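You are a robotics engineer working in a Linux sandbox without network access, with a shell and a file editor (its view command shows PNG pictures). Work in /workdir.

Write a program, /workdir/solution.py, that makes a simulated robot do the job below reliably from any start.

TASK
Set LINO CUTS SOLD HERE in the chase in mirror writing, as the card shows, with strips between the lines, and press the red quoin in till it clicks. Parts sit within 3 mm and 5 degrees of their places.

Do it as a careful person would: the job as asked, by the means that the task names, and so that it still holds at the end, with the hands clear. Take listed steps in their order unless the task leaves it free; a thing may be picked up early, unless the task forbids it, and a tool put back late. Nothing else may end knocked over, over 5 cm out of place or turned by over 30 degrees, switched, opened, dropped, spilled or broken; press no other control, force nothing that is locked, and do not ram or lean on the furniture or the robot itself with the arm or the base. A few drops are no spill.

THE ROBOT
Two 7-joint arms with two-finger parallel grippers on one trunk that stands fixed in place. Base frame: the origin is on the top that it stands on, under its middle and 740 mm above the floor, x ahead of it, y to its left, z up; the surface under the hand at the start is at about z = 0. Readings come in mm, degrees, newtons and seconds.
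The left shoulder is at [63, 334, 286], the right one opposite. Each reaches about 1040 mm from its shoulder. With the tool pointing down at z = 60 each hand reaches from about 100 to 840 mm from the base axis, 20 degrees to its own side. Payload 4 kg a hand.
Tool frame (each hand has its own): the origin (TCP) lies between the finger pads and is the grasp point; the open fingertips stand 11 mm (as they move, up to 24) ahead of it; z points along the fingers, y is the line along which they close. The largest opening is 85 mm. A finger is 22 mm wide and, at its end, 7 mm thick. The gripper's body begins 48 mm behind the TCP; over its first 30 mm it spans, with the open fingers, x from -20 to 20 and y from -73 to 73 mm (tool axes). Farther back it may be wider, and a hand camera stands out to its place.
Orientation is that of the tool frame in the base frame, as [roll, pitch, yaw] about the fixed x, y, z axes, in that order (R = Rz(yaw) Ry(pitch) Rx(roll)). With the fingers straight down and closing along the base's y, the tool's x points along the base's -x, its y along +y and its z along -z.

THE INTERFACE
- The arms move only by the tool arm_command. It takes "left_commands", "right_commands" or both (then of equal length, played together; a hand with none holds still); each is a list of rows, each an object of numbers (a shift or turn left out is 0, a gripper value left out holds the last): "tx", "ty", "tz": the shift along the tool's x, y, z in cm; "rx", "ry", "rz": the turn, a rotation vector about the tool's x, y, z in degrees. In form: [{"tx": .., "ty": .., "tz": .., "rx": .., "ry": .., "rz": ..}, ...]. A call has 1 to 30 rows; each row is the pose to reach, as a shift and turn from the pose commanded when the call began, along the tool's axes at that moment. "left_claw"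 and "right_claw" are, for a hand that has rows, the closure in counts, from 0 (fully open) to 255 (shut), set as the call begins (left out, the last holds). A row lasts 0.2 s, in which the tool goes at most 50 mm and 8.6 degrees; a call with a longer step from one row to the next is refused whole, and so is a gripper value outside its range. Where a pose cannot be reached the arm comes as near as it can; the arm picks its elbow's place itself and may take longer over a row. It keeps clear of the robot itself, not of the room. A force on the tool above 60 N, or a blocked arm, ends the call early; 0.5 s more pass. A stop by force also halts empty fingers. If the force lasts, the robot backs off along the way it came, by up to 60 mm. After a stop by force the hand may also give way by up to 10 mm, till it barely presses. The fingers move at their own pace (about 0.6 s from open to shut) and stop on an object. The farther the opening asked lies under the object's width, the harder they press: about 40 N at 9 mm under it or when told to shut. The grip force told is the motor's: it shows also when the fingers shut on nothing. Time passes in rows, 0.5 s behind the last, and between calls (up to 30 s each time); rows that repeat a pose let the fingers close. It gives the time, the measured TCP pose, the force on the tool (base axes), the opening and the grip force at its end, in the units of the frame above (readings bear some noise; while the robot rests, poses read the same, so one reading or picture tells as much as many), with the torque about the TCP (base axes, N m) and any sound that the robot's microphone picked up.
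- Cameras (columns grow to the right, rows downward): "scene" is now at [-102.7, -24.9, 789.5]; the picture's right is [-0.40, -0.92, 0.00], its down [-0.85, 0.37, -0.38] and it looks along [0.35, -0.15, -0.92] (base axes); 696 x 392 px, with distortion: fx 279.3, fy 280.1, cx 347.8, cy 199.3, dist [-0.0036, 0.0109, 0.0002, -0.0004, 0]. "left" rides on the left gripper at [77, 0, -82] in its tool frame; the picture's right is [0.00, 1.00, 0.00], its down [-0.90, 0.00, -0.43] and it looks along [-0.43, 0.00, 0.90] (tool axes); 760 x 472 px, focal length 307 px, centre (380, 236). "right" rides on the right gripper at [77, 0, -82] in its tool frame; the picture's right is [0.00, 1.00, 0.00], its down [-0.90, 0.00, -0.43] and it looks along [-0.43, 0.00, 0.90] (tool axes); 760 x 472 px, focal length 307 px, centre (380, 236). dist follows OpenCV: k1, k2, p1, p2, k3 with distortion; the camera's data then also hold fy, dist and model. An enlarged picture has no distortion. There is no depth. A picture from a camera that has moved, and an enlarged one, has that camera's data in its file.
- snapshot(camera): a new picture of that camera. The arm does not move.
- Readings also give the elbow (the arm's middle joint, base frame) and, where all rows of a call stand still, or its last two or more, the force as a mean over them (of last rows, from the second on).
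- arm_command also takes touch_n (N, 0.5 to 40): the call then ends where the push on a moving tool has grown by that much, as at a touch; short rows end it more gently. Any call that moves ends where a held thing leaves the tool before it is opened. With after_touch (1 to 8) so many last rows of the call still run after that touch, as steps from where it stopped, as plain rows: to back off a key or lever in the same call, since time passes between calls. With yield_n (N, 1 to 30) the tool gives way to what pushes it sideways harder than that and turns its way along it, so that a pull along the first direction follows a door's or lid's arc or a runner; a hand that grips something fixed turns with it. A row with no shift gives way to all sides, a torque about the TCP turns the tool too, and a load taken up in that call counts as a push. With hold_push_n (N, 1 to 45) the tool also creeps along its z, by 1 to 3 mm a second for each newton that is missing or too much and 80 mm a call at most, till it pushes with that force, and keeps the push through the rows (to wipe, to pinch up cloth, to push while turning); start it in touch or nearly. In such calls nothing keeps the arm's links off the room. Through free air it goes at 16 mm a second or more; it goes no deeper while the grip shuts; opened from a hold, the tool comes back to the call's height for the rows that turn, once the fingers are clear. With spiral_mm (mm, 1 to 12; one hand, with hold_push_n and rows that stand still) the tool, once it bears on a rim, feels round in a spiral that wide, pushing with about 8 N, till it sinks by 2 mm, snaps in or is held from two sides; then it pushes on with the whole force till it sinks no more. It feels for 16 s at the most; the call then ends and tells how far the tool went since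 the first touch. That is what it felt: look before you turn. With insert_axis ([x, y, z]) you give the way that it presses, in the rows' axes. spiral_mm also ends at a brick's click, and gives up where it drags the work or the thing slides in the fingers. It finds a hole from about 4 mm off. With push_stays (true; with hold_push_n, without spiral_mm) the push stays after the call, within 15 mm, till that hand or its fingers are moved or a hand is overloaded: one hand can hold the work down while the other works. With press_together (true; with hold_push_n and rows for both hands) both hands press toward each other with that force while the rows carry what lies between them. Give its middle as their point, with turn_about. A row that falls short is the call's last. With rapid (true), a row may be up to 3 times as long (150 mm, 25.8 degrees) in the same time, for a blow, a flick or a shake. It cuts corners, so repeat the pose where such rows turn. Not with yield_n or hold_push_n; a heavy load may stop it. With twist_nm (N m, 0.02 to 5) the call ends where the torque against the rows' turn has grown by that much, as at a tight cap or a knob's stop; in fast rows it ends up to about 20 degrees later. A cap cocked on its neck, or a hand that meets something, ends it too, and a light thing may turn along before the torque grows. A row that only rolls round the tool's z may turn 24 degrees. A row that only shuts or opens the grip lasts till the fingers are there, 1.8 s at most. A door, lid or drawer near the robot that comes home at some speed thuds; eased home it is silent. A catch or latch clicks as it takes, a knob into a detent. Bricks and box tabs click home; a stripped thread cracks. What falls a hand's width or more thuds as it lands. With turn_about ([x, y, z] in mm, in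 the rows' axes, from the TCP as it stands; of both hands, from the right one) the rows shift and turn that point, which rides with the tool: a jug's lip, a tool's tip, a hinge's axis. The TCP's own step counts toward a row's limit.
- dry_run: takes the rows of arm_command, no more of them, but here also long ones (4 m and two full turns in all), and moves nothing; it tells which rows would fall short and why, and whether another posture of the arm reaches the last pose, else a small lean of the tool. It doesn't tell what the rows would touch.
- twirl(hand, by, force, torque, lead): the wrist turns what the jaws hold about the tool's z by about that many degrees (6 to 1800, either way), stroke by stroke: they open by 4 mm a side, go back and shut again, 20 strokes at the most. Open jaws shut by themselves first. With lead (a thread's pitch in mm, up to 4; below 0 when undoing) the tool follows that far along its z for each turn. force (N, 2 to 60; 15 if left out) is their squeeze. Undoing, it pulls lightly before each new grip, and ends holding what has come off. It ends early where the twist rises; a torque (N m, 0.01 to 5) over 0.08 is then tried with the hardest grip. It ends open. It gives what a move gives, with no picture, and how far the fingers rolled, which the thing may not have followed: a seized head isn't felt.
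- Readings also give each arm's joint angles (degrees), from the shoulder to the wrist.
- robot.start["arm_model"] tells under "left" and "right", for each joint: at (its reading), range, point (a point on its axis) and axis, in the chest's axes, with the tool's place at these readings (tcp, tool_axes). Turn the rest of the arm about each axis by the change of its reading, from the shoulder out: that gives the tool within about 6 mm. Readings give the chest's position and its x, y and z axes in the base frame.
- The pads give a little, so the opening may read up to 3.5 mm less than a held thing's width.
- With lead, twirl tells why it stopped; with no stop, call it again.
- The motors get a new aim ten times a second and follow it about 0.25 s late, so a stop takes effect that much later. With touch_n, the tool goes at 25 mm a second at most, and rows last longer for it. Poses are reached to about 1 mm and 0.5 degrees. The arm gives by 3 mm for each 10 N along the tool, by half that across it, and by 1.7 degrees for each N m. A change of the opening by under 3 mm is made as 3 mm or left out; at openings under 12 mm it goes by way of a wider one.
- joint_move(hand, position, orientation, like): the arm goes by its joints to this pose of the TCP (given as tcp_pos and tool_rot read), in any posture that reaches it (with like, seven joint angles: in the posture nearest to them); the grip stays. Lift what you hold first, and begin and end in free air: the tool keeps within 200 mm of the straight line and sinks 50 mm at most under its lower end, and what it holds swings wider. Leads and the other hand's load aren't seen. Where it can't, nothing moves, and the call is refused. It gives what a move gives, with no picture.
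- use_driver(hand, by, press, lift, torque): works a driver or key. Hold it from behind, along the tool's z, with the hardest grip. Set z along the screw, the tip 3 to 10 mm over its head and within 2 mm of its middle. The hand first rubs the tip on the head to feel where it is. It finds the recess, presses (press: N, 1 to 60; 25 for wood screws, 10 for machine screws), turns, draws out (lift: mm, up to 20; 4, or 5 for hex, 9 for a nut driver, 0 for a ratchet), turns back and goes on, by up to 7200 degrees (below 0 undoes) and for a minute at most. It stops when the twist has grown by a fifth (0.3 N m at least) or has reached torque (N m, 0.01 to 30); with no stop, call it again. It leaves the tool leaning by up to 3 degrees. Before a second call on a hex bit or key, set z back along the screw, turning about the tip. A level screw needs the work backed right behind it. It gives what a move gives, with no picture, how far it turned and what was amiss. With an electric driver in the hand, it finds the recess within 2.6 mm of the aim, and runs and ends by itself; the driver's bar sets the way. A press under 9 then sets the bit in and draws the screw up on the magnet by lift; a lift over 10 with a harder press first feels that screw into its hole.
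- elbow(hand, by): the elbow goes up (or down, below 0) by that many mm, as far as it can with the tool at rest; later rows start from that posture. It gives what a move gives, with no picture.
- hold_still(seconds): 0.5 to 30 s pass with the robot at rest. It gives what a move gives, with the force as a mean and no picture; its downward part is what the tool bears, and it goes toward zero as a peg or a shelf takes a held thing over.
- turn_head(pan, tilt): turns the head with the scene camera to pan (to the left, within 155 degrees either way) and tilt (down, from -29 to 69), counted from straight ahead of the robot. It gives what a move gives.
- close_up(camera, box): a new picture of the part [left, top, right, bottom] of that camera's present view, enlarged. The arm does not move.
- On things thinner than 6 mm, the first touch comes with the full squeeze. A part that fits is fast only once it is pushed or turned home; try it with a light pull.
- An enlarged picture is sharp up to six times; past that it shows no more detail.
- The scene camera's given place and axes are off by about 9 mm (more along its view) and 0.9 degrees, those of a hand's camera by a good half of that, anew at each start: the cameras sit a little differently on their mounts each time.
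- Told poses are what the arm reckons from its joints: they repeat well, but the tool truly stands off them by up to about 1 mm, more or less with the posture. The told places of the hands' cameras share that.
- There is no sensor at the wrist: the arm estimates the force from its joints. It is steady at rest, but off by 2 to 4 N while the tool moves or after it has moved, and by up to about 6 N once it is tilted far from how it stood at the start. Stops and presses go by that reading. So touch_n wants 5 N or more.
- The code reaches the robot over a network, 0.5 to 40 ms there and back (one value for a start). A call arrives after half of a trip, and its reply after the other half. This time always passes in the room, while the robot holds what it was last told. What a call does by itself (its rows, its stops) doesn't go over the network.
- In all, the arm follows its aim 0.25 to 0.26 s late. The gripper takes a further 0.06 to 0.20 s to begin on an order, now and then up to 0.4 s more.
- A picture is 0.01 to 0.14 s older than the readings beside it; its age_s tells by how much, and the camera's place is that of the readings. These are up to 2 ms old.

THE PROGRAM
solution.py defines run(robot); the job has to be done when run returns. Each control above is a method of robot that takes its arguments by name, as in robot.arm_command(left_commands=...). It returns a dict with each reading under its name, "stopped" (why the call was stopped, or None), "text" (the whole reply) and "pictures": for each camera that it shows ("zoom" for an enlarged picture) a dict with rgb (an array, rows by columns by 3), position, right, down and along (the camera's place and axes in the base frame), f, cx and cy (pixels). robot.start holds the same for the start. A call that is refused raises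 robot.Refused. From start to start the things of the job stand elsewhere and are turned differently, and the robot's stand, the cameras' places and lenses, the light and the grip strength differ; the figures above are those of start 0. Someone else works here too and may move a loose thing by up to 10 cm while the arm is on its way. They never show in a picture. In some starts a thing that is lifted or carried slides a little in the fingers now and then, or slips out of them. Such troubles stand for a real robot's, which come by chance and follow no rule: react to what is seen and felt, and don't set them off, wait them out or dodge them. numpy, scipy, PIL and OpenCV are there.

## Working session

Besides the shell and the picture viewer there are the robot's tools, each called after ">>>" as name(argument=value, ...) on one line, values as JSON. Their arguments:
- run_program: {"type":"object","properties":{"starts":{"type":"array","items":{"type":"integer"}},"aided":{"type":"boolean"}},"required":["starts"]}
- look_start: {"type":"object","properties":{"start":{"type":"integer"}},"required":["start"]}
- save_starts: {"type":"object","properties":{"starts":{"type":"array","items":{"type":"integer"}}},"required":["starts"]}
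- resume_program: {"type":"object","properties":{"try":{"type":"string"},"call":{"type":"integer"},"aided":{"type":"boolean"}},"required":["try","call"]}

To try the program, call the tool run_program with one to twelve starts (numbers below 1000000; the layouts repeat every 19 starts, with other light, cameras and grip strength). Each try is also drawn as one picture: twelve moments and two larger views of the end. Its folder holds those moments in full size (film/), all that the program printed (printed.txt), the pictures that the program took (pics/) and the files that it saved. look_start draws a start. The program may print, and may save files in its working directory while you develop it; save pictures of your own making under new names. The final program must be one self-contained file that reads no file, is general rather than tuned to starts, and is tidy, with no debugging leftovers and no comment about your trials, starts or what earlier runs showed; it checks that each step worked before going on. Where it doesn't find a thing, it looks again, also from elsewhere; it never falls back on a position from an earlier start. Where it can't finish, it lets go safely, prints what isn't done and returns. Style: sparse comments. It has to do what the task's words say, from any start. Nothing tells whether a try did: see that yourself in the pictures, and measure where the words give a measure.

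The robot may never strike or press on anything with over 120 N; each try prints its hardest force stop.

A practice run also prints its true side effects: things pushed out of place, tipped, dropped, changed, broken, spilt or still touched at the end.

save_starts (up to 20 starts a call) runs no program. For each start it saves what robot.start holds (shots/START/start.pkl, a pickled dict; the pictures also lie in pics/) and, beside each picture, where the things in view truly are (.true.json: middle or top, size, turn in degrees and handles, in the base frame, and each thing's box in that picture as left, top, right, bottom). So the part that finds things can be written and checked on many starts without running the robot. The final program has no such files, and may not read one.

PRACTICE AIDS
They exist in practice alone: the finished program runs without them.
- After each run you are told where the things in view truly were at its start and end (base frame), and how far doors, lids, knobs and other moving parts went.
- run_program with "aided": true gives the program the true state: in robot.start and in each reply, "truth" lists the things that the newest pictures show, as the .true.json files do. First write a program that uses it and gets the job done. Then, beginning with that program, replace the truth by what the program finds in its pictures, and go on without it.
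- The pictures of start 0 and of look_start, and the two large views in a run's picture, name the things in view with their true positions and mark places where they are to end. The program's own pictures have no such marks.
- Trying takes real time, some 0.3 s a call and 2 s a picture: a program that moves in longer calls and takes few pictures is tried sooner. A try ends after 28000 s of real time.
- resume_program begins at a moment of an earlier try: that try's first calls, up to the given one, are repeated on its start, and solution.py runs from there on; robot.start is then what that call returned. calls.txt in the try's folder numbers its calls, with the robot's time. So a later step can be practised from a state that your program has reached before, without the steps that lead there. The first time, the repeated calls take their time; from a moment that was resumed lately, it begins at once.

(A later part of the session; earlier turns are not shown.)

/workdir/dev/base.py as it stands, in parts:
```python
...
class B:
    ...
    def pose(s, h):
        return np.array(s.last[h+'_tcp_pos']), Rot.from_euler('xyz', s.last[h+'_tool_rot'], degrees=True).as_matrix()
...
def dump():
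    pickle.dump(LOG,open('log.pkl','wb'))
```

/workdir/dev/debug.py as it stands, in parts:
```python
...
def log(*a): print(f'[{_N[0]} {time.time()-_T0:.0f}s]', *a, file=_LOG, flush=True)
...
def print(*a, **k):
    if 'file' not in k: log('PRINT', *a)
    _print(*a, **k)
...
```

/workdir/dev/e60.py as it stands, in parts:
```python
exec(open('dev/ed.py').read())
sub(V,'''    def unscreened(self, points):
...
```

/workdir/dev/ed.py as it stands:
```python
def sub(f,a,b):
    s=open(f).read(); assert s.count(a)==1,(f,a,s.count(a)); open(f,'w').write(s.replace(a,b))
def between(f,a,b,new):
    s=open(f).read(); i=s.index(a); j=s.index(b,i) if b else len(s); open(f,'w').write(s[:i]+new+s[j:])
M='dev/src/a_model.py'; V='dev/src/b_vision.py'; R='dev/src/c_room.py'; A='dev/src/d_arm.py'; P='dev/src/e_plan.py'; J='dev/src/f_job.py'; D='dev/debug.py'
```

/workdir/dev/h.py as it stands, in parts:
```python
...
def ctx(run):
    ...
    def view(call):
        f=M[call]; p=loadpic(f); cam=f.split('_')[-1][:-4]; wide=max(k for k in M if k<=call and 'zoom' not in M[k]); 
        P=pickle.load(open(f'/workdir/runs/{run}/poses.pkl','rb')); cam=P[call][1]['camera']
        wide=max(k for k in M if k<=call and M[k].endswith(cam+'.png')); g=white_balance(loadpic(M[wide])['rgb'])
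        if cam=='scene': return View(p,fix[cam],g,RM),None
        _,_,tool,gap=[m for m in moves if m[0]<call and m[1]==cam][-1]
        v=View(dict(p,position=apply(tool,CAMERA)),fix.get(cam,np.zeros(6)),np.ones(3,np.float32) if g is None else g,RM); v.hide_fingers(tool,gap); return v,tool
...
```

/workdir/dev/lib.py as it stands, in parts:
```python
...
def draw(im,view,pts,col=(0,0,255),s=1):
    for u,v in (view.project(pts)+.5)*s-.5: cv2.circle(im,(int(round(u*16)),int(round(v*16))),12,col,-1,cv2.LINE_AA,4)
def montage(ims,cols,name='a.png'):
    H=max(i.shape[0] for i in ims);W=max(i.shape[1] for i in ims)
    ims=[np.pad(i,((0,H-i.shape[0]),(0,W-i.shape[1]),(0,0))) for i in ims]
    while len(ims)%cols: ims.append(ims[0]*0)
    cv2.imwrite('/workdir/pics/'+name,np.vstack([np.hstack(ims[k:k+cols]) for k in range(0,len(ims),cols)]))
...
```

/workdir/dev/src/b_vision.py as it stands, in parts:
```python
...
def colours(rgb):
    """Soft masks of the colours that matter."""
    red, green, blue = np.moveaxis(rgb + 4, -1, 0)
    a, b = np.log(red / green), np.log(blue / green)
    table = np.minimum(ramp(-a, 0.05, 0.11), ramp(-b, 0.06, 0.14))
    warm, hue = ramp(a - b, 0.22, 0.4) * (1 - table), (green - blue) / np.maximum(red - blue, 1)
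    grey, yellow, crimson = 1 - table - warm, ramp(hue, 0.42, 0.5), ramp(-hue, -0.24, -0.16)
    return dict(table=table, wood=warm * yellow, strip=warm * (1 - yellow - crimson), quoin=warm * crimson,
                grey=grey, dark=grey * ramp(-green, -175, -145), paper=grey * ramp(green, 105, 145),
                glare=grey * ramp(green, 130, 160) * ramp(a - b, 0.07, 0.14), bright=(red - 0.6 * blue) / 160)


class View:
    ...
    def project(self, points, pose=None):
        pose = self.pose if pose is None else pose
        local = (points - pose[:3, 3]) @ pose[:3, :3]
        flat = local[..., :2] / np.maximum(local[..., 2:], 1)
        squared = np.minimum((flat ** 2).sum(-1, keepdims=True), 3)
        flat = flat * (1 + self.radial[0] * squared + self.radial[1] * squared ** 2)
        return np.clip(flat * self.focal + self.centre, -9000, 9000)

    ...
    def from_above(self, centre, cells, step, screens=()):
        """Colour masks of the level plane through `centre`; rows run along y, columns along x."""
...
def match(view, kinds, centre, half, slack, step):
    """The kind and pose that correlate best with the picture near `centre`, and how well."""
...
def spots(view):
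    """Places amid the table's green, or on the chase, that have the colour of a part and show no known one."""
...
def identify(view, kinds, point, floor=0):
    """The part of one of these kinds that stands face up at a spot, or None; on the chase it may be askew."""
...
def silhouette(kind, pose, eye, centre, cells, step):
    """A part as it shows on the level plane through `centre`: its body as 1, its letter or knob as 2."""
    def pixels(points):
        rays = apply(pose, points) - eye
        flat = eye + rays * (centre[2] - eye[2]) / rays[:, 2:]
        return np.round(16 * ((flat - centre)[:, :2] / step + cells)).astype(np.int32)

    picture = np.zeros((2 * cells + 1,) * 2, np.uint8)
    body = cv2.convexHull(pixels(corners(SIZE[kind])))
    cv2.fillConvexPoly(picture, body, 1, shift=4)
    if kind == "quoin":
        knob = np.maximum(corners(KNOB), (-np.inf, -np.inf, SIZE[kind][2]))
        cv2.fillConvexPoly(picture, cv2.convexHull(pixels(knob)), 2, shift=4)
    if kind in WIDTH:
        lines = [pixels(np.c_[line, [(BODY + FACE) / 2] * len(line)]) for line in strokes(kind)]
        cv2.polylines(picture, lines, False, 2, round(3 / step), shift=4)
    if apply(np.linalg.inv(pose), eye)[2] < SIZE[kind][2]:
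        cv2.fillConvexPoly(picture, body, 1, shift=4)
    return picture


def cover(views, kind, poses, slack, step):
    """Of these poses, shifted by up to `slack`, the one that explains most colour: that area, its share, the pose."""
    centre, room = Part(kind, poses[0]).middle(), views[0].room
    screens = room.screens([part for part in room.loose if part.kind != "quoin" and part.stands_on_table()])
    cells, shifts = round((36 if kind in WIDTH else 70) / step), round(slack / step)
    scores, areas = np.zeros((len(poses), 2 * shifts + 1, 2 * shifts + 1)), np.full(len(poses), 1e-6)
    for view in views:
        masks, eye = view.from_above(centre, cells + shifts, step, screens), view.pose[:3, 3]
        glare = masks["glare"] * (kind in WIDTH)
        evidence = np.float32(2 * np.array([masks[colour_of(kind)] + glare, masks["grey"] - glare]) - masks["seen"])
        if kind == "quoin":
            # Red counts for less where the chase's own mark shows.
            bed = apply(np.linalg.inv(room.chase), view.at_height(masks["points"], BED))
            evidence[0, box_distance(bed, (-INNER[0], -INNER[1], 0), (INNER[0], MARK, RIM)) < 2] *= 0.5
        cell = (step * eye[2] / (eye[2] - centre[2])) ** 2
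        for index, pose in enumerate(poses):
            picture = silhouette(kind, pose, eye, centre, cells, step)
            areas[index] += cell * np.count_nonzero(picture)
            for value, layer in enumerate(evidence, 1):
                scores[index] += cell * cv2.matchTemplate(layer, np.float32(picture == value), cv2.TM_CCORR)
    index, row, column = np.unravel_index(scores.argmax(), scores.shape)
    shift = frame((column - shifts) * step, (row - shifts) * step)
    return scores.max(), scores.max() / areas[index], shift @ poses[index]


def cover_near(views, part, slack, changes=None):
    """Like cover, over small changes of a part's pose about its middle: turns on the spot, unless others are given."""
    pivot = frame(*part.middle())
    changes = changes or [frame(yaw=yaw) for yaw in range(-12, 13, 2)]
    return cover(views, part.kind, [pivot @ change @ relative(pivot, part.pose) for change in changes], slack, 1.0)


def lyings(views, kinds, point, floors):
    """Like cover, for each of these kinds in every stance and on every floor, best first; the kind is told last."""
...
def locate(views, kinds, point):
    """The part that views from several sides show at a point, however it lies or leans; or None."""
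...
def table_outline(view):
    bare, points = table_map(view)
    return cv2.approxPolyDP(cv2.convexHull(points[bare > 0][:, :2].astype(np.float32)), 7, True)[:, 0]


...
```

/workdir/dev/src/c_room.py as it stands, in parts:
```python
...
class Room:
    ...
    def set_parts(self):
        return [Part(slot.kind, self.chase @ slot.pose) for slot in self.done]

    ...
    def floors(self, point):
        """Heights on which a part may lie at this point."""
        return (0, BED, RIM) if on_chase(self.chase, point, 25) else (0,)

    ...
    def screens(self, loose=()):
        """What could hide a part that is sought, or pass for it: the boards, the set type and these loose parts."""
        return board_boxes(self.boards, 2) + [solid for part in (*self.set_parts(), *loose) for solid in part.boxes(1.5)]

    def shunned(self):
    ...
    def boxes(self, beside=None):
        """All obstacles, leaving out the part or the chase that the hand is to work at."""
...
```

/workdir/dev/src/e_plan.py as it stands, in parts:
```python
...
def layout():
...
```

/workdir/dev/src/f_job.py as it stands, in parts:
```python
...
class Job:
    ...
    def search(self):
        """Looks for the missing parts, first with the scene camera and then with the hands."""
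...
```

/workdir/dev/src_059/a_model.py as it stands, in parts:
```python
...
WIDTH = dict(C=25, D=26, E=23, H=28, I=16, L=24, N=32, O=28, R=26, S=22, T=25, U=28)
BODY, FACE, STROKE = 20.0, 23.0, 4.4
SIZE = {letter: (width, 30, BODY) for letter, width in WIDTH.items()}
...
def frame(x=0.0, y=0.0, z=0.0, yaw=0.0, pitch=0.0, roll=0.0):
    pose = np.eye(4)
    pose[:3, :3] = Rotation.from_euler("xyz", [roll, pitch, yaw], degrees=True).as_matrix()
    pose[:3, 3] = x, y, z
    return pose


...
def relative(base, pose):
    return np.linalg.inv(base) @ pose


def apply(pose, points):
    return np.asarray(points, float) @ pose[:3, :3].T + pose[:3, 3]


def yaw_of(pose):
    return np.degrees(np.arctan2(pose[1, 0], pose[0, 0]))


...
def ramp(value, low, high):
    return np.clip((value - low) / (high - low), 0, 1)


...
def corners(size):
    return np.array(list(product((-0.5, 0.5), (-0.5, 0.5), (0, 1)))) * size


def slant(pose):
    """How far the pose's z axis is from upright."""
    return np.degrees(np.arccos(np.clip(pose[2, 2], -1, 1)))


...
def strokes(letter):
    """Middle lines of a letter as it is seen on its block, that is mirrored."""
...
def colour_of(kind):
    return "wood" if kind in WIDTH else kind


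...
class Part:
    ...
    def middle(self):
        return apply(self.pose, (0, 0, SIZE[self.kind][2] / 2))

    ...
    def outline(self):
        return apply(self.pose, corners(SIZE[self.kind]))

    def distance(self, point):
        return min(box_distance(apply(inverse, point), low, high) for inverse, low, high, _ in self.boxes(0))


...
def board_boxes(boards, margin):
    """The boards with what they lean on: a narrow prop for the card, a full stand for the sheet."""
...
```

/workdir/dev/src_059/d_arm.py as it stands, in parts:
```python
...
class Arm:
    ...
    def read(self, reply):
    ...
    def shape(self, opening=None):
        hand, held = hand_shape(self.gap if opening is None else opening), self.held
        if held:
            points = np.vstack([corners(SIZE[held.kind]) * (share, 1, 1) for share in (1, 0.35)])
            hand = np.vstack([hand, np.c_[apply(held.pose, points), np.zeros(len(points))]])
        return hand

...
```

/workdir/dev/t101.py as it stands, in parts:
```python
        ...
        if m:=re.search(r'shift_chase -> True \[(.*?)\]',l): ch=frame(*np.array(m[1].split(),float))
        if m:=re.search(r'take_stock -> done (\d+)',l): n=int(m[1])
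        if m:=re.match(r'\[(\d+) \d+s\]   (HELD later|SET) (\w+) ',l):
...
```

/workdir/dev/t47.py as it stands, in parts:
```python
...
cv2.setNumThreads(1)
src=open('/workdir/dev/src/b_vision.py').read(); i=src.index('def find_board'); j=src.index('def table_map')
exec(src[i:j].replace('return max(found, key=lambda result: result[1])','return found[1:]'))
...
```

```bash
cd /workdir && cat > dev/e61.py <<'E'
exec(open('dev/ed.py').read())
sub(R,'''        return board_boxes(self.boards, 2) + [solid for part in (*self.set_parts(), *loose) for solid in part.boxes(1.5)]
''','''        parts = *self.set_parts(), *loose
        return board_boxes(self.boards, 2) + [solid for part in parts for solid in part.boxes(1.5)]
''')
E
python3 dev/e61.py && awk 'length>120' dev/src/*.py; cat dev/mock.py | sed -n 1,110p; cat > dev/t108.py <<'E'
exec(open('/workdir/dev/h.py').read())
c=ctx('059_start423'); room=c['room']; S=layout(); room.done=S[:10]
sv,_=c['view'](329); room.outline=table_outline(sv)
def show(p): return None if p is None else (p.kind,p.middle().round(1),round(slant(p.pose)),p.pose[:3,2].round(2))
views=[c['view'](k)[0] for k in (337,339,342,352)]
for known in ([],[Part('D',frame(158,-427,0,32))]):
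    room.loose=list(known); t=time.time()
    print('known',len(known),show(locate(views,['S'],np.array([184.25,-407.3,11]))),time.time()-t)
views=[c['view'](k)[0] for k in (434,436,438,441)]
for known in ([],[Part('D',frame(309,-135,0,62))]):
    room.loose=list(known)
    d=identify(views[0],('D',),np.array([309,-135,12.])); print('D',d and (show(d),yaw_of(d.pose)))
    if known and d: room.loose=[d]
    print('known',len(known),show(locate(views,['S'],np.array([300.75,-148.7,11]))))
for known in ([],[Part('S',frame(294,-159,23,64,0,180))]):
    room.loose=list(known)
    for k in (468,471,434):
        v,_=c['view'](k)
        print(len(known),k,[(n,p.round(),round(known[0].distance(p),1) if known else None) for n,p in spots(v) if np.linalg.norm(p[:2]-(300,-150))<60])
E
python3 dev/t108.py
```

```text
# kinematic mock: checks that planning gets through every layout
exec(open('/workdir/dev/lib.py').read())
import os
class Fake:
    def __init__(s,st):
        s.start=st; s.Refused=KeyError; s.T={h:frame(*st[h+'_tcp_pos'],*st[h+'_tool_rot'][::-1]) for h in('left','right')}; s.gap=dict(left=85.,right=85.); s.rows=0; s.calls=0; s.hold=None; s.len=s.high=s.top=0; s.carry=lambda h:False
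    def reply(s):
        r=dict(stopped=None,heard='snap')
        for h,T in s.T.items():
            e,b,l,_=posture(h,T[None]); r.update({h+'_tcp_pos':T[:3,3],h+'_tool_rot':Rotation.from_matrix(T[:3,:3]).as_euler('xyz',degrees=True),h+'_finger_gap':s.gap[h],h+'_contact_force':[0,0,0],h+'_elbow':e[0],h+'_joint angles':[0]*6+[l[0]*(1 if h=='left' else -1)]})
        return r
    def arm_command(s,**k):
        h='left' if 'left_commands' in k else 'right'; rows=k[h+'_commands']; s.rows+=len(rows); s.calls+=1
        prev=np.eye(4)
        for r in rows:
            P=twist(np.array([r[x] for x in('tx','ty','tz','rx','ry','rz')])*[10,10,10,1,1,1]); d=untwist(relative(prev,P)); prev=P
            if np.linalg.norm(d[:3])>50 or np.linalg.norm(d[3:])>8.6: print('   TOO LONG',d)
        if s.carry(h):
            pts=[s.T[h][:3,3]]+[(s.T[h]@twist(np.array([r[x] for x in('tx','ty','tz','rx','ry','rz')])*[10,10,10,1,1,1]))[:3,3] for r in rows]; pts=np.array(pts)
            s.len+=np.linalg.norm(np.diff(pts,axis=0),axis=1).sum(); s.high+=(pts[1:,2]>150).sum(); s.top=max(s.top,pts[:,2].max())
        s.T[h]=s.T[h]@P
        if h+'_claw' in k: s.gap[h]=max(np.interp(-k[h+'_claw'],-np.array((255,220,190,160,100,0)),(0,11.2,22,32,52,85.2)),s.hold or 0)
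        return s.reply()
    def elbow(s,**k): return s.reply()
    def turn_head(s,**k): return s.reply()
def parts_of(s):
    d=start(s); P=[Part(k,p) for k,p in truth(s) if k in SIZE]; Q=[]
    for p in P:
        if all(apart(p.pose,q.pose)>10 for q in Q): Q.append(p)
    for h in('left','right'):
        p=d['pictures'][h]; g=white_balance(p['rgb'])
        if g is None: continue
        v=View(p,np.zeros(6),g); v.hide_fingers(frame(*d[h+'_tcp_pos'],*d[h+'_tool_rot'][::-1]),85)
        for n,q in spots(v,(np.array([-200,-850]),np.array([1100,850])),frame(5000)):
            x=identify(v,kinds_of(n),q)
            if x and all(apart(x.pose,q.pose)>20 for q in Q): Q.append(x)
    return Q
def world(s):
    f=f'/workdir/dev/world{s}.pkl'
    if not os.path.exists(f):
        d=start(s); p=d['pictures']['scene']; B={}; v=View(p,np.zeros(6),white_balance(p['rgb']),room_of(B))
        for n in BOARDS:
            b,sc=find_board(v,n)
            if sc>.45: B[n]=b
        pickle.dump((B,find_wall(v,B),table_outline(v),[(p.kind,p.pose) for p in parts_of(s)]),open(f,'wb'))
    return pickle.load(open(f,'rb'))
QUOIN=pickle.load(open('/workdir/dev/quoins.pkl','rb')) if os.path.exists('/workdir/dev/quoins.pkl') else {}
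class Blind:
    def unscreened(s,p): return np.ones(1,bool)
def hook(job,slot): pass
def mock(s,shuffle=0):
    B,W,O,parts=world(s); rob=Fake(start(s)); rob.start=dict(rob.start,**rob.reply()); job=Job(rob); room=job.room; rob.carry=lambda h: getattr(job,h).held is not None; room.boards,room.wall,room.outline=B,W,O
    room.chase=[x for k,x in truth(s) if k=='chase'][0]; room.chase=room.chase@frame(yaw=90)@frame(y=-16.3) if False else room.chase@frame(y=-16.3)
    rng=np.random.default_rng(shuffle)
    if shuffle: parts=[(k,p@frame(yaw=rng.uniform(0,360)*(k in WIDTH))) for k,p in parts]
    if s in QUOIN: parts=[p for p in parts if p[0]!='quoin']+[('quoin',frame(*QUOIN[s],0,rng.uniform(0,360)) if s!=17 else frame(770,178,0,3))]
    if shuffle%2 or s in QUOIN and s!=17: parts=[(k,p@stance(k,roll=90) if k=='quoin' else p) for k,p in parts]
    if shuffle>=10: parts=[(k,p@stances(k)[rng.integers(len(stances(k)))] if k!='quoin' and rng.random()<.3 else p) for k,p in parts]
    log=[]; t=time.time(); globals()["LOG"]=log
    for a in job.arms: b=a.tool; a.get_clear(); a.at_rest=a.bulk(); log.append(f'{(a.tool[:3,3]-b[:3,3]).round()}')
    for a in job.arms: a.park(); log.append(f'park{state_of(a.tool)[:4].round()}')
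    if 'card' not in B: B['card']=frame(*{2:(842,190),9:(847,191),12:(806,182),17:(838,195)}[s])
    for a in job.arms:
        if room.off_wall(SHOULDER[a.side])>250:
            job.use(a); off=room.chase[:3,3]-SHOULDER[a.side]; out=np.degrees(np.arctan2(off[1],off[0]))
            n=sum(a.face(room.chase[:3,3],dd,out+tt) for tt,dd in ((50, 260), (120, 190), (180, 310), (240, 190), (310, 240))); a.calibrated=n>=3; log.append(f'cal{n}')
    job.clear_hands(); room.doubt=14.; room.loose=[Part(k,p) for k,p in parts]
    job.missing=lambda: []; job.refresh=lambda v: list(room.loose); job.misplaced=lambda a,s:[]; job.see_chase=lambda v,s: room.chase; job.look_around=lambda c:None; job.find_chase_again=lambda:None
    for a in job.arms: a.camera.look=lambda:Blind(); a.see_held=lambda:None
    def tm(view):
        x,y=np.meshgrid(np.arange(-200,201)*5.+400,np.arange(-240,241)*5.); pts=np.dstack([x,y,0*x]); bare=np.zeros(x.shape,np.uint8)
        px=lambda p: np.round((np.asarray(p)[:,:2]-(-600,-1200))/5).astype(np.int32)
        cv2.fillConvexPoly(bare,px(O),1)
        rect=lambda P,a,b,c,d: cv2.fillConvexPoly(bare,px(apply(P,[(a,c,0),(b,c,0),(b,d,0),(a,d,0)])),0)
        rect(room.chase,-68,68,-112,142); rect(frame(),-400,90,-60,60)
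        for h in SHOULDER.values(): rect(frame(*h[:2]),-150,120,-70,70)
        for n,b in B.items(): rect(b,-BOARDS[n][0]/2,BOARDS[n][0]/2,0,400)
        for p in room.loose: rect(p.pose,-SIZE[p.kind][0]/2,SIZE[p.kind][0]/2,-15,15)
        return bare,pts
    globals()['table_map']=tm; job.scene.look=lambda:None
    pick=job.pick
    def pk(a,g):
        rob.hold=g.width; pick(a,g); rob.hold=None; lean=np.linalg.norm(state_of(a.tool)[4:]); log.append(a.side[0].lower()+g.part.kind[0]+(f'/{lean:.0f}' if lean>1 else ''))
    job.pick=pk
    drag=job.drag
    def dg(p):
        ac=rob.arm_command
        def touchy(**k):
            r=ac(**k); r['stopped']='touch' if k.get('touch_n')==6 and ac.__self__.T[job.active.side][2,3]<50 else None; return r
        rob.arm_command=touchy; ways=room.ways_out(p); r=drag(p); del rob.arm_command
        if r: room.loose.append(Part(p.kind,frame(*ways[0])@p.pose)); log.append('DRAG')
        return r
    job.drag=dg
    globals()['print']=lambda *a: log.append('<'+' '.join(map(str,a))+'>')
    job.take_stock=job.empty_hand; job.survey=lambda p: (setattr(p,"sure",True),log.append("survey"))
    for slot in job.slots:
        if not any(p.kind==slot.kind for p in room.loose): room.done.append(slot); log.append('-'); continue
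        job.remaining=lambda: [x for x in job.slots[job.slots.index(slot):] if x not in room.done]
        try:
            room.doubt=14.
            for _ in range(20):
                if slot not in room.done:
                    try: job.advance(slot)
                    except Trouble as e: log.append(f'<{e}>'); job.empty_hand()
            if slot not in room.done: raise Lost('loop')
        except Lost as e: log.append(f'!!!{e} {[p.pose[:2,3].round() for p in room.loose if p.kind==slot.kind]}'); room.done.append(slot); hook(job,slot); room.loose=[p for p in room.loose if p not in [p for p in room.loose if p.kind==slot.kind][:1]]; job.left.held=job.right.held=None
    del globals()['print']
    print(s,' '.join(log),f'| len {rob.len:.0f} high {rob.high} top {rob.top:.0f} rows {rob.rows} calls {rob.calls} cpu {time.time()-t:.0f}',flush=True)
if __name__=='__main__':
    for a in sys.argv[1:]:
known 0 ('S', array([ 177.4, -412. ,   13. ]), 180, array([ 0., -0., -1.])) 3.522139549255371
known 1 ('S', array([ 181.9, -405.4,   11. ]), 90, array([0.37, 0.93, 0.  ])) 3.6428825855255127
D (('D', array([ 308.6, -135.9,   10. ]), 0, array([0., 0., 1.])), np.float64(-110.914413112832))
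known 0 ('S', array([ 294.9, -159.4,   13. ]), 180, array([ 0., -0., -1.]))
D (('D', array([ 308.6, -135.9,   10. ]), 0, array([0., 0., 1.])), np.float64(-110.914413112832))
known 1 ('S', array([ 294.9, -159.4,   13. ]), 180, array([ 0., -0., -1.]))
0 468 [('wood', array([ 300., -152.,   12.]), None)]
0 471 [('wood', array([ 300., -156.,   12.]), None)]
0 434 [('wood', array([ 294., -162.,   12.]), None)]
1 468 [('wood', array([ 306., -134.,   12.]), np.float64(16.3))]
1 471 [('wood', array([ 318., -140.,   12.]), np.float64(16.1))]
1 434 [('wood', array([ 312., -132.,   12.]), np.float64(21.6))]
```

```bash
cd /workdir && cat > dev/t109.py <<'E'
exec(open('/workdir/dev/h.py').read())
c=ctx('059_start423'); room=c['room']; S=layout(); room.done=S[:10]
sv,_=c['view'](329); room.outline=table_outline(sv)
ks=(434,436,438,441,452)
views=[c['view'](k)[0] for k in ks]
room.loose=[identify(views[0],('D',),np.array([309,-135,12.]))]
res=lyings(views[:4],['S'],np.array([300.75,-148.7,11]),(0,))
for a,s,p,k in res: print(round(a),round(s,2),Part(k,p).middle().round(1),p[:3,2].round(2),round(slant(p)))
ims=[]
for k,v in zip(ks,views):
    print(k,v.pose[:3,3].round(),v.pose[:3,2].round(2))
    im=np.clip(v.rgb[:,:,::-1],0,255).astype(np.uint8); im=cv2.resize(im,None,fx=3,fy=3,interpolation=cv2.INTER_CUBIC)
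    draw(im,v,Part('S',res[0][2]).outline(),(0,0,255),3); draw(im,v,Part('S',res[1][2]).outline(),(255,0,0),3)
    u,w=(v.project(np.array([300,-150,10.]))*3).astype(int); u=np.clip(u,200,im.shape[1]-200); w=np.clip(w,200,im.shape[0]-200); ims.append(im[w-200:w+200,u-200:u+200])
montage(ims,3)
E
python3 dev/t109.py
```

```text
3910 0.73 [ 294.9 -159.4   13. ] [ 0. -0. -1.] 180
3734 0.72 [ 295.2 -159.7   11. ] [0.44 0.9  0.  ] 90
3137 0.6 [ 295.7 -155.9   15. ] [0.14 0.99 0.  ] 90
1189 0.23 [ 298.9 -154.4   10. ] [0. 0. 1.] 0
434 [335. -94. 189.] [-0.2  -0.37 -0.91]
436 [358. -56. 166.] [-0.31 -0.56 -0.76]
438 [ 197. -118.  166.] [ 0.62 -0.15 -0.77]
441 [ 352. -244.  166.] [-0.33  0.55 -0.76]
452 [ 403. -221.  102.] [-0.73  0.38 -0.57]
```

View /workdir/pics/a.png

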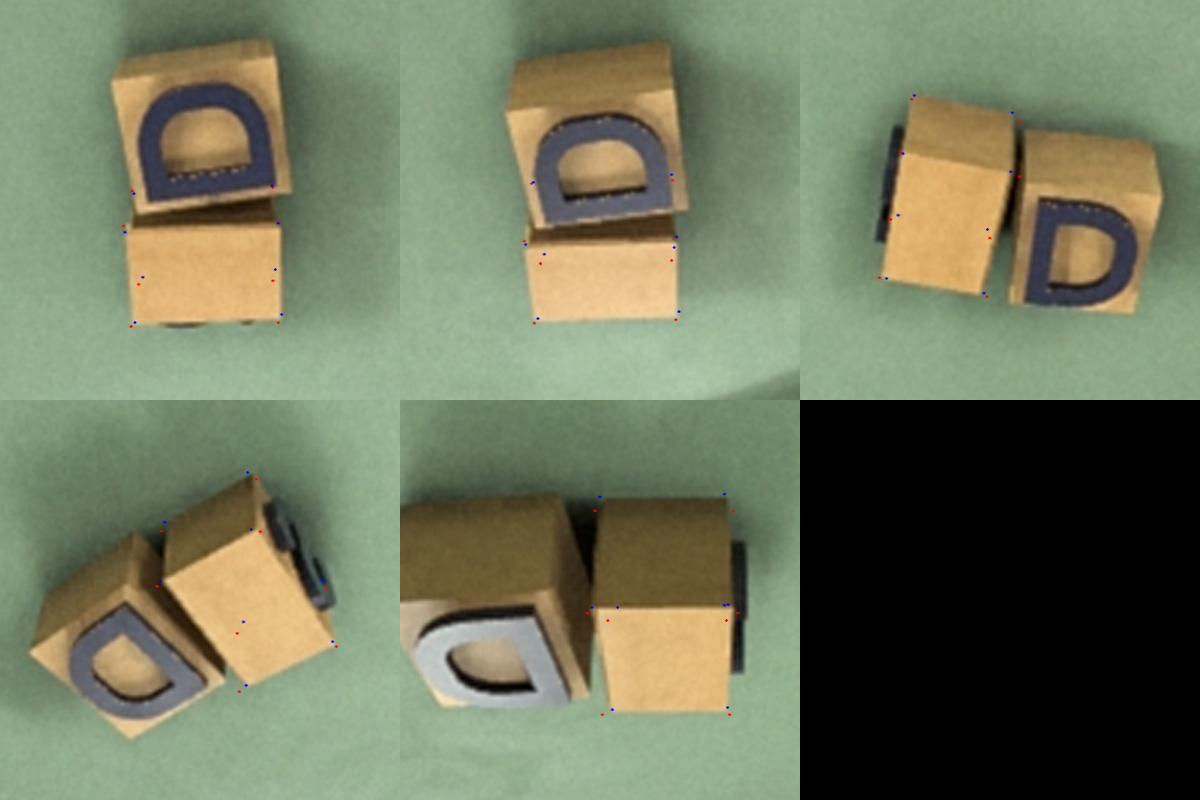

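```bash
cd /workdir && cat > dev/t110.py <<'E'
exec(open('/workdir/dev/h.py').read())
c=ctx('059_start423'); room=c['room']; S=layout(); room.done=S[:10]
sv,_=c['view'](329); room.outline=table_outline(sv)
ks=(434,436,438,441)
views=[c['view'](k)[0] for k in ks]
room.loose=[identify(views[0],('D',),np.array([309,-135,12.]))]
res=lyings(views[:4],['S'],np.array([300.75,-148.7,11]),(0,))
a,s,p,k=res[1]; m=frame(*Part(k,p).middle()); q=m@frame(yaw=180)@relative(m,p)
a2,s2,q=cover_near(views,Part('S',q),4); print(a,s,a2,s2,q[:3,2],Part('S',q).middle())
ims=[]
for v in views:
    ctr=Part('S',q).middle(); M_=v.from_above(ctr,36,1.0,room.screens(room.loose))
    row=[np.dstack([M_['grey'],M_['table'],M_['wood']+M_['glare']])*255]
    for pose in (res[0][2],p,q):
        sil=silhouette('S',pose,v.pose[:3,3],ctr,36,1.0); im=row[0]*0.6; im[sil==1]+=(0,0,100); im[sil==2]+=(100,100,0); row.append(im)
    ims+= [cv2.resize(np.clip(i,0,255).astype(np.uint8),None,fx=4,fy=4,interpolation=0) for i in row]
    print([round(cover([v],'S',[pose],0,1.0)[0]) for pose in (res[0][2],p,q)])
montage(ims,4)
E
python3 dev/t110.py
```

```text
3733.663041335798 0.721463335702606 3816.9357556107093 0.73785069526382 [-0.47 -0.88  0.  ] [ 294.19 -160.69   11.  ]
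[903, 851, 890]
[939, 867, 916]
[1172, 1146, 1057]
[897, 867, 928]
```

View /workdir/pics/a.png

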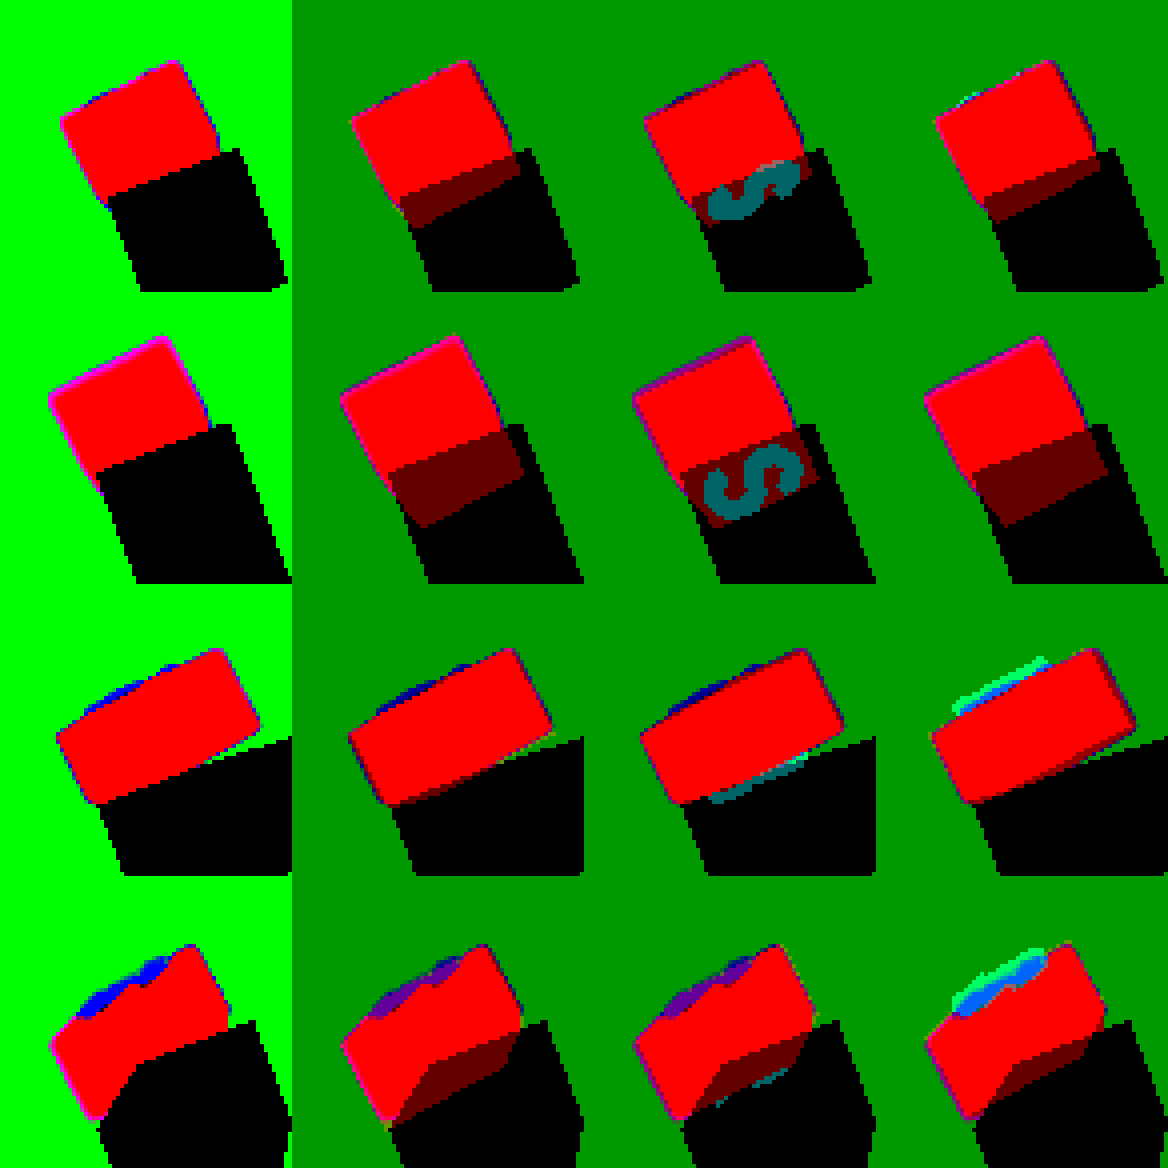

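```bash
cd /workdir && cat > dev/t111.py <<'E'
exec(open('/workdir/dev/h.py').read())
from multiprocessing import Pool
cv2.setNumThreads(1)
old_sil=silhouette
def new_sil(kind, pose, eye, centre, cells, step):
    def pixels(points):
        rays = apply(pose, points) - eye
        flat = eye + rays * (centre[2] - eye[2]) / rays[:, 2:]
        return np.round(16 * ((flat - centre)[:, :2] / step + cells)).astype(np.int32)
    picture = np.zeros((2 * cells + 1,) * 2, np.uint8)
    body = cv2.convexHull(pixels(corners(SIZE[kind])))
    cv2.fillConvexPoly(picture, body, 1, shift=4)
    lines = [pixels(np.c_[line, [BODY+1] * len(line)]) for line in strokes(kind)]
    cv2.polylines(picture, lines, False, 3, round(3 / step), shift=4)
    cv2.polylines(picture, lines, False, 2, round(2 / step), shift=4)
    if apply(np.linalg.inv(pose), eye)[2] < SIZE[kind][2]:
        cv2.fillConvexPoly(picture, body, 1, shift=4)
    return picture
def one(run):
    global silhouette
    out=[]
    try: c=ctx(run)
    except Exception as e: return out
    room=c['room']; S=layout(); L=c['L']; cur=None; done=0
    for l in L:
        if m:=re.search(r'take_stock -> done (\d+)',l): done=int(m[1])
        if m:=re.match(r'\[(\d+) \d+s\] survey (\w+) \[(.*?)\]',l): cur=(int(m[1]),m[2],np.array(m[3].split(),float))
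        if (m:=re.match(r'\[(\d+) \d+s\] survey -> ',l)) and cur and cur[1] in WIDTH:
            ks=[k for k in c['M'] if cur[0]<k<=int(m[1])]
            if len(ks)<2: continue
            room.done=S[:done]; views=[c['view'](k)[0] for k in ks]; res=[]
            for f in (old_sil,new_sil):
                silhouette=f
                r=lyings(views,[cur[1]],cur[2],room.floors(cur[2]))
                res.append((r[0][2],r[0][0]/max(r[1][0],1),r[0][1]))
            out.append((run,ks,cur[1],res))
    return out
if __name__=='__main__':
    runs=sorted(r.split('/')[-2] for r in glob.glob('/workdir/runs/0[3-5]*/log.txt') if ' survey ' in open(r).read() and os.path.exists(r.replace('log.txt','poses.pkl')))
    with Pool(2) as p: R=sum(p.map(one,runs,1),[])
    pickle.dump(R,open('/workdir/dev/t111.pkl','wb'))
    print(len(runs),len(R))
    for run,ks,kind,(a,b) in R:
        d=np.degrees(np.arccos(np.clip(a[0][:3,2]@b[0][:3,2],-1,1)))
        if d>15: print(run,ks,kind,'old',round(slant(a[0])),a[0][:3,2].round(1),round(a[1],3),'new',round(slant(b[0])),b[0][:3,2].round(1),round(b[1],3))
    for i in (0,1): print('margin pct',np.percentile([r[3][i][1] for r in R],[5,25,50]),'share',np.percentile([r[3][i][2] for r in R],[2,10,50]))
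E
sed -i '1a import os' dev/t111.py; OMP_NUM_THREADS=1 OPENBLAS_NUM_THREADS=1 timeout 560 python3 dev/t111.py
```

```text
119 84
040_start246 [349, 353, 365, 375] S old 180 [ 0. -0. -1.] 1.001 new 90 [-0.9 -0.3  0. ] 1.002
042_start141 [210, 212, 215, 218] I old 90 [-0. -1.  0.] 1.071 new 90 [0. 1. 0.] 1.137
058_start404 [405, 407, 410, 414] S old 180 [ 0. -0. -1.] 1.015 new 90 [-1.  -0.1  0. ] 1.01
margin pct [1.01 1.04 1.15] share [0.61 0.75 0.84]
margin pct [1.01 1.03 1.14] share [0.63 0.71 0.84]
```

```bash
cd /workdir && cat > dev/t112.py <<'E'
exec(open('/workdir/dev/h.py').read())
R=pickle.load(open('dev/t111.pkl','rb')); ims=[]
for run,ks,kind,(a,b) in R:
    d=np.degrees(np.arccos(np.clip(a[0][:3,2]@b[0][:3,2],-1,1)))
    if d>15:
        c=ctx(run)
        for k in ks:
            v=c['view'](k)[0]; im=np.clip(v.rgb[:,:,::-1],0,255).astype(np.uint8); im=cv2.resize(im,None,fx=2,fy=2,interpolation=cv2.INTER_CUBIC)
            draw(im,v,apply(b[0],[(0,0,z) for z in range(23,45,2)]),(0,0,255),2)
            u,w=(v.project(Part(kind,b[0]).middle())*2).astype(int); u=np.clip(u,110,im.shape[1]-110); w=np.clip(w,110,im.shape[0]-110); ims.append(im[w-110:w+110,u-110:u+110])
montage(ims,4)
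E
python3 dev/t112.py
```

```text
(no output)
```

View /workdir/pics/a.png

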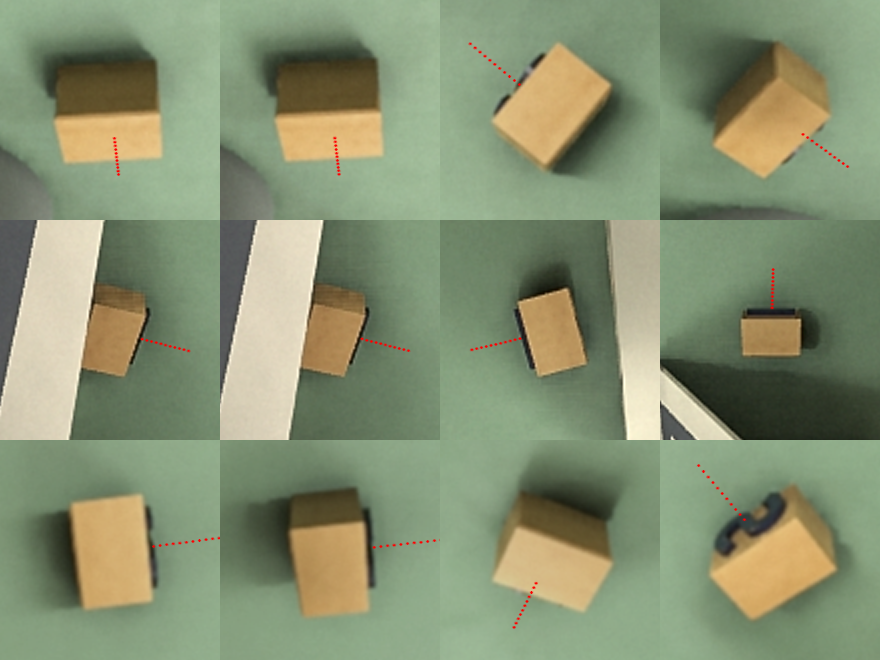

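```bash
cd /workdir && cat > dev/e62.py <<'E'
exec(open('dev/ed.py').read())
sub(V,'''its body as 1, its letter or knob as 2."""''','''body as 1, letter or knob as 2, unsure as 3."""''')
sub(V,'''        lines = [pixels(np.c_[line, [(BODY + FACE) / 2] * len(line)]) for line in strokes(kind)]
        cv2.polylines(picture, lines, False, 2, round(3 / step), shift=4)
''','''        lines = [pixels(np.c_[line, [BODY + 1] * len(line)]) for line in strokes(kind)]
        for value in (3, 2):
            cv2.polylines(picture, lines, False, value, round(value / step), shift=4)
''')
E
python3 dev/e62.py; awk 'length>120' dev/src/*.py
cat > dev/t113.py <<'E'
exec(open('/workdir/dev/h.py').read())
import inspect,os
from multiprocessing import Pool
cv2.setNumThreads(1)
src=open('/workdir/dev/src/b_vision.py').read(); src=src[src.index('def cover('):src.index('def cover_near(')]
exec(src.replace('scores[index] += cell * cv2','scores[index] += (WT if value==2 else 1) * cell * cv2'))
R=pickle.load(open('dev/t111.pkl','rb'))+[('059_start423',[434,436,438,441],'S',None)]
def one(r):
    global WT
    run,ks,kind,res=r; c=ctx(run); room=c['room']; done=0
    for l in c['L']:
        if (m:=re.match(r'\[(\d+) ',l)) and int(m[1])>ks[0]: break
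        if m:=re.search(r'take_stock -> done (\d+)',l): done=int(m[1])
    room.done=layout()[:done]; views=[c['view'](k)[0] for k in ks]
    if res is None: room.loose=[identify(views[0],('D',),np.array([309,-135,12.]))]; pt=np.array([300.75,-148.7,11])
    else: pt=Part(kind,res[1][0]).middle()
    out=[]
    for WT in (1,2,3):
        x=lyings(views,[kind],pt,room.floors(pt)); out.append((x[0][2],x[0][0]/max(x[1][0],1),x[0][1]))
    return run,ks,kind,out
if __name__=='__main__':
    with Pool(2) as p: Q=p.map(one,R,1)
    pickle.dump(Q,open('dev/t113.pkl','wb'))
    for run,ks,kind,o in Q:
        if min(o[0][0][:3,2]@x[0][:3,2] for x in o)<0.95 or run=='059_start423': print(run,ks,kind,[(x[0][:3,2].round(1).tolist(),round(x[1],3)) for x in o])
    for i in range(3): print('margin pct',np.percentile([r[3][i][1] for r in Q],[5,25,50]),'share',np.percentile([r[3][i][2] for r in Q],[2,10,50]))
E
OMP_NUM_THREADS=1 OPENBLAS_NUM_THREADS=1 timeout 560 python3 dev/t113.py | sed 's/np.float64//g'
```

```text
040_start246 [349, 353, 365, 375] S [([0.0, -0.0, -1.0], (1.0)), ([-0.9, -0.4, 0.0], (1.001)), ([-0.9, -0.4, 0.0], (1.002))]
042_start303 [740, 742, 748, 760] R [([0.0, 0.0, -1.0], (1.011)), ([0.0, 0.0, -1.0], (1.011)), ([0.0, 0.0, 1.0], (1.131))]
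046_start341 [349, 351, 360, 372] T [([0.6, 0.8, 0.0], (1.003)), ([0.6, 0.8, 0.0], (1.004)), ([0.0, -0.0, -1.0], (1.019))]
049_start364 [372, 374, 377, 380] S [([1.0, 0.0, 0.0], (1.014)), ([0.0, -0.0, -1.0], (1.004)), ([0.0, -0.0, -1.0], (1.007))]
059_start423 [337, 339, 342, 352] S [([0.0, -0.0, -1.0], (1.075)), ([0.4, 0.9, 0.0], (1.044)), ([0.4, 0.9, 0.0], (1.098))]
059_start423 [395, 397, 402, 405] S [([0.0, 0.0, -1.0], (1.153)), ([0.0, 0.0, -1.0], (1.158)), ([0.0, 0.0, -1.0], (1.175))]
059_start423 [434, 436, 438, 441] S [([0.0, -0.0, -1.0], (1.053)), ([0.0, -0.0, -1.0], (1.044)), ([0.0, -0.0, -1.0], (1.029))]
059_start423 [434, 436, 438, 441] S [([-0.4, -0.9, 0.0], (1.0)), ([-0.4, -0.9, 0.0], (1.019)), ([-0.4, -0.9, 0.0], (1.037))]
margin pct [1.   1.03 1.14] share [0.63 0.72 0.84]
margin pct [1.01 1.04 1.17] share [0.67 0.79 0.89]
margin pct [1.01 1.06 1.19] share [0.69 0.81 0.94]
```

```bash
cd /workdir && cat > dev/t114.py <<'E'
exec(open('/workdir/dev/h.py').read())
Q=pickle.load(open('dev/t113.pkl','rb')); ims=[]
for run,ks,kind,o in Q:
    if (run,ks[0]) in (('042_start303',740),('046_start341',349),('049_start364',372)):
        c=ctx(run)
        for k in ks:
            v=c['view'](k)[0]; im=np.clip(v.rgb[:,:,::-1],0,255).astype(np.uint8); im=cv2.resize(im,None,fx=2,fy=2,interpolation=cv2.INTER_CUBIC)
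            draw(im,v,apply(o[0][0],[(0,0,z) for z in range(23,45,2)]),(0,0,255),2)
            u,w=(v.project(Part(kind,o[0][0]).middle())*2).astype(int); u=np.clip(u,110,im.shape[1]-110); w=np.clip(w,110,im.shape[0]-110); ims.append(im[w-110:w+110,u-110:u+110])
montage(ims,4)
E
python3 dev/t114.py
```

```text
(no output)
```

View /workdir/pics/a.png

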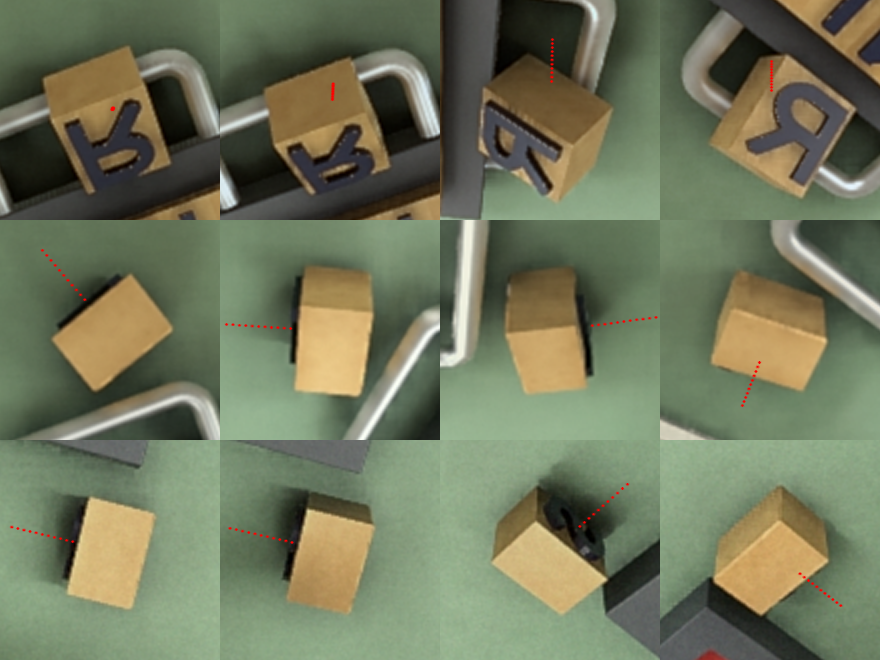

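```bash
cd /workdir && cat > dev/e63.py <<'E'
exec(open('dev/ed.py').read())
sub(V,'''                glare=grey * ramp(green, 130, 160) * ramp(a - b, 0.07, 0.14), bright=(red - 0.6 * blue) / 160)''','''                glare=grey * ramp(green, 130, 160) * ramp(a - b, 0.07, 0.14), bright=(red - 0.6 * blue) / 160,
                black=table * ramp(-green, -75, -50))''')
sub(V,'''        glare = masks["glare"] * (kind in WIDTH)
        evidence = np.float32(2 * np.array([masks[colour_of(kind)] + glare, masks["grey"] - glare]) - masks["seen"])
''','''        glare, black = (masks[name] * (kind in WIDTH) for name in ("glare", "black"))
        layers = np.array([masks[colour_of(kind)] + glare, masks["grey"] + black - glare])
        evidence = np.float32(2 * layers - masks["seen"])
''')
E
python3 dev/e63.py; awk 'length>120' dev/src/*.py
OMP_NUM_THREADS=1 OPENBLAS_NUM_THREADS=1 timeout 560 python3 - <<'E' | sed 's/np.float64//g'
import shutil; shutil.copy('dev/t113.pkl','dev/t113_old.pkl')
import subprocess; print(subprocess.run(['python3','dev/t113.py'],capture_output=True,text=True).stdout)
import pickle,numpy as np
A=pickle.load(open('dev/t113_old.pkl','rb')); B=pickle.load(open('dev/t113.pkl','rb'))
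for a,b in zip(A,B):
    if a[3][0][0][:3,2]@b[3][0][0][:3,2]<0.95: print('changed',a[0],a[1],a[2],a[3][0][0][:3,2].round(1),[x[0][:3,2].round(1).tolist() for x in b[3]])
E
```

```text
040_start246 [349, 353, 365, 375] S [([0.0, -0.0, -1.0], (1.0)), ([-0.9, -0.4, 0.0], (1.001)), ([-0.9, -0.4, 0.0], (1.002))]
042_start303 [740, 742, 748, 760] R [([0.0, 0.0, -1.0], (1.011)), ([0.0, 0.0, -1.0], (1.003)), ([0.0, 0.0, 1.0], (1.057))]
058_start396 [122, 124, 126, 130] I [([0.1, 1.0, 0.0], (1.015)), ([0.0, -0.0, -1.0], (1.007)), ([0.0, -0.0, -1.0], (1.027))]
059_start423 [337, 339, 342, 352] S [([0.0, -0.0, -1.0], (1.001)), ([0.4, 0.9, 0.0], (1.062)), ([0.4, 0.9, 0.0], (1.136))]
059_start423 [395, 397, 402, 405] S [([0.0, 0.0, -1.0], (1.143)), ([0.0, 0.0, -1.0], (1.147)), ([0.0, 0.0, -1.0], (1.157))]
059_start423 [434, 436, 438, 441] S [([0.0, -0.0, -1.0], (1.053)), ([0.0, -0.0, -1.0], (1.044)), ([0.0, -0.0, -1.0], (1.029))]
059_start423 [434, 436, 438, 441] S [([-0.4, -0.9, 0.0], (1.005)), ([-0.4, -0.9, 0.0], (1.027)), ([-0.4, -0.9, 0.0], (1.05))]
margin pct [1.   1.03 1.14] share [0.64 0.72 0.86]
margin pct [1.01 1.05 1.17] share [0.68 0.79 0.9 ]
margin pct [1.02 1.06 1.22] share [0.71 0.85 0.96]

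changed 058_start396 [122, 124, 126, 130] I [ 0. -0. -1.] [[0.1, 1.0, 0.0], [0.0, -0.0, -1.0], [0.0, -0.0, -1.0]]
```

```bash
cd /workdir && sed -i "s/if (run,ks\[0\]) in .*/if (run,ks[0]) in (('058_start396',122),):/" dev/t114.py && python3 dev/t114.py && grep -n "survey\|put_down ->" runs/058_start396/log.txt | cut -c1-150 | head
```

```text
118:[119 222s] survey I [467.24 214.02   8.  ] slant 90
126:[130 240s] survey -> I [462.42 212.54  13.  ] slant 155 z [-0.01 -0.42 -0.91]
163:[164 305s] put_down -> [300.   13.5   8.   90. ] slant 90
164:[164 305s] survey I [300.   23.5   8. ] slant 90
176:[179 325s] survey -> I [300.85  23.81   8.  ] slant 90 z [0.03 1.   0.  ]
231:[231 384s] put_down -> [225.  25.   0. 120.] slant 0
471:[448 755s] put_down -> [300.  25.   0. 150.] slant 0
522:[495 820s] put_down -> [300.  25.   0.   0.] slant 0
677:[640 1072s] put_down -> [300.  25.   0. -30.] slant 0
695:[656 1101s] survey quoin [ 329.   -180.29   11.  ] slant 90
```

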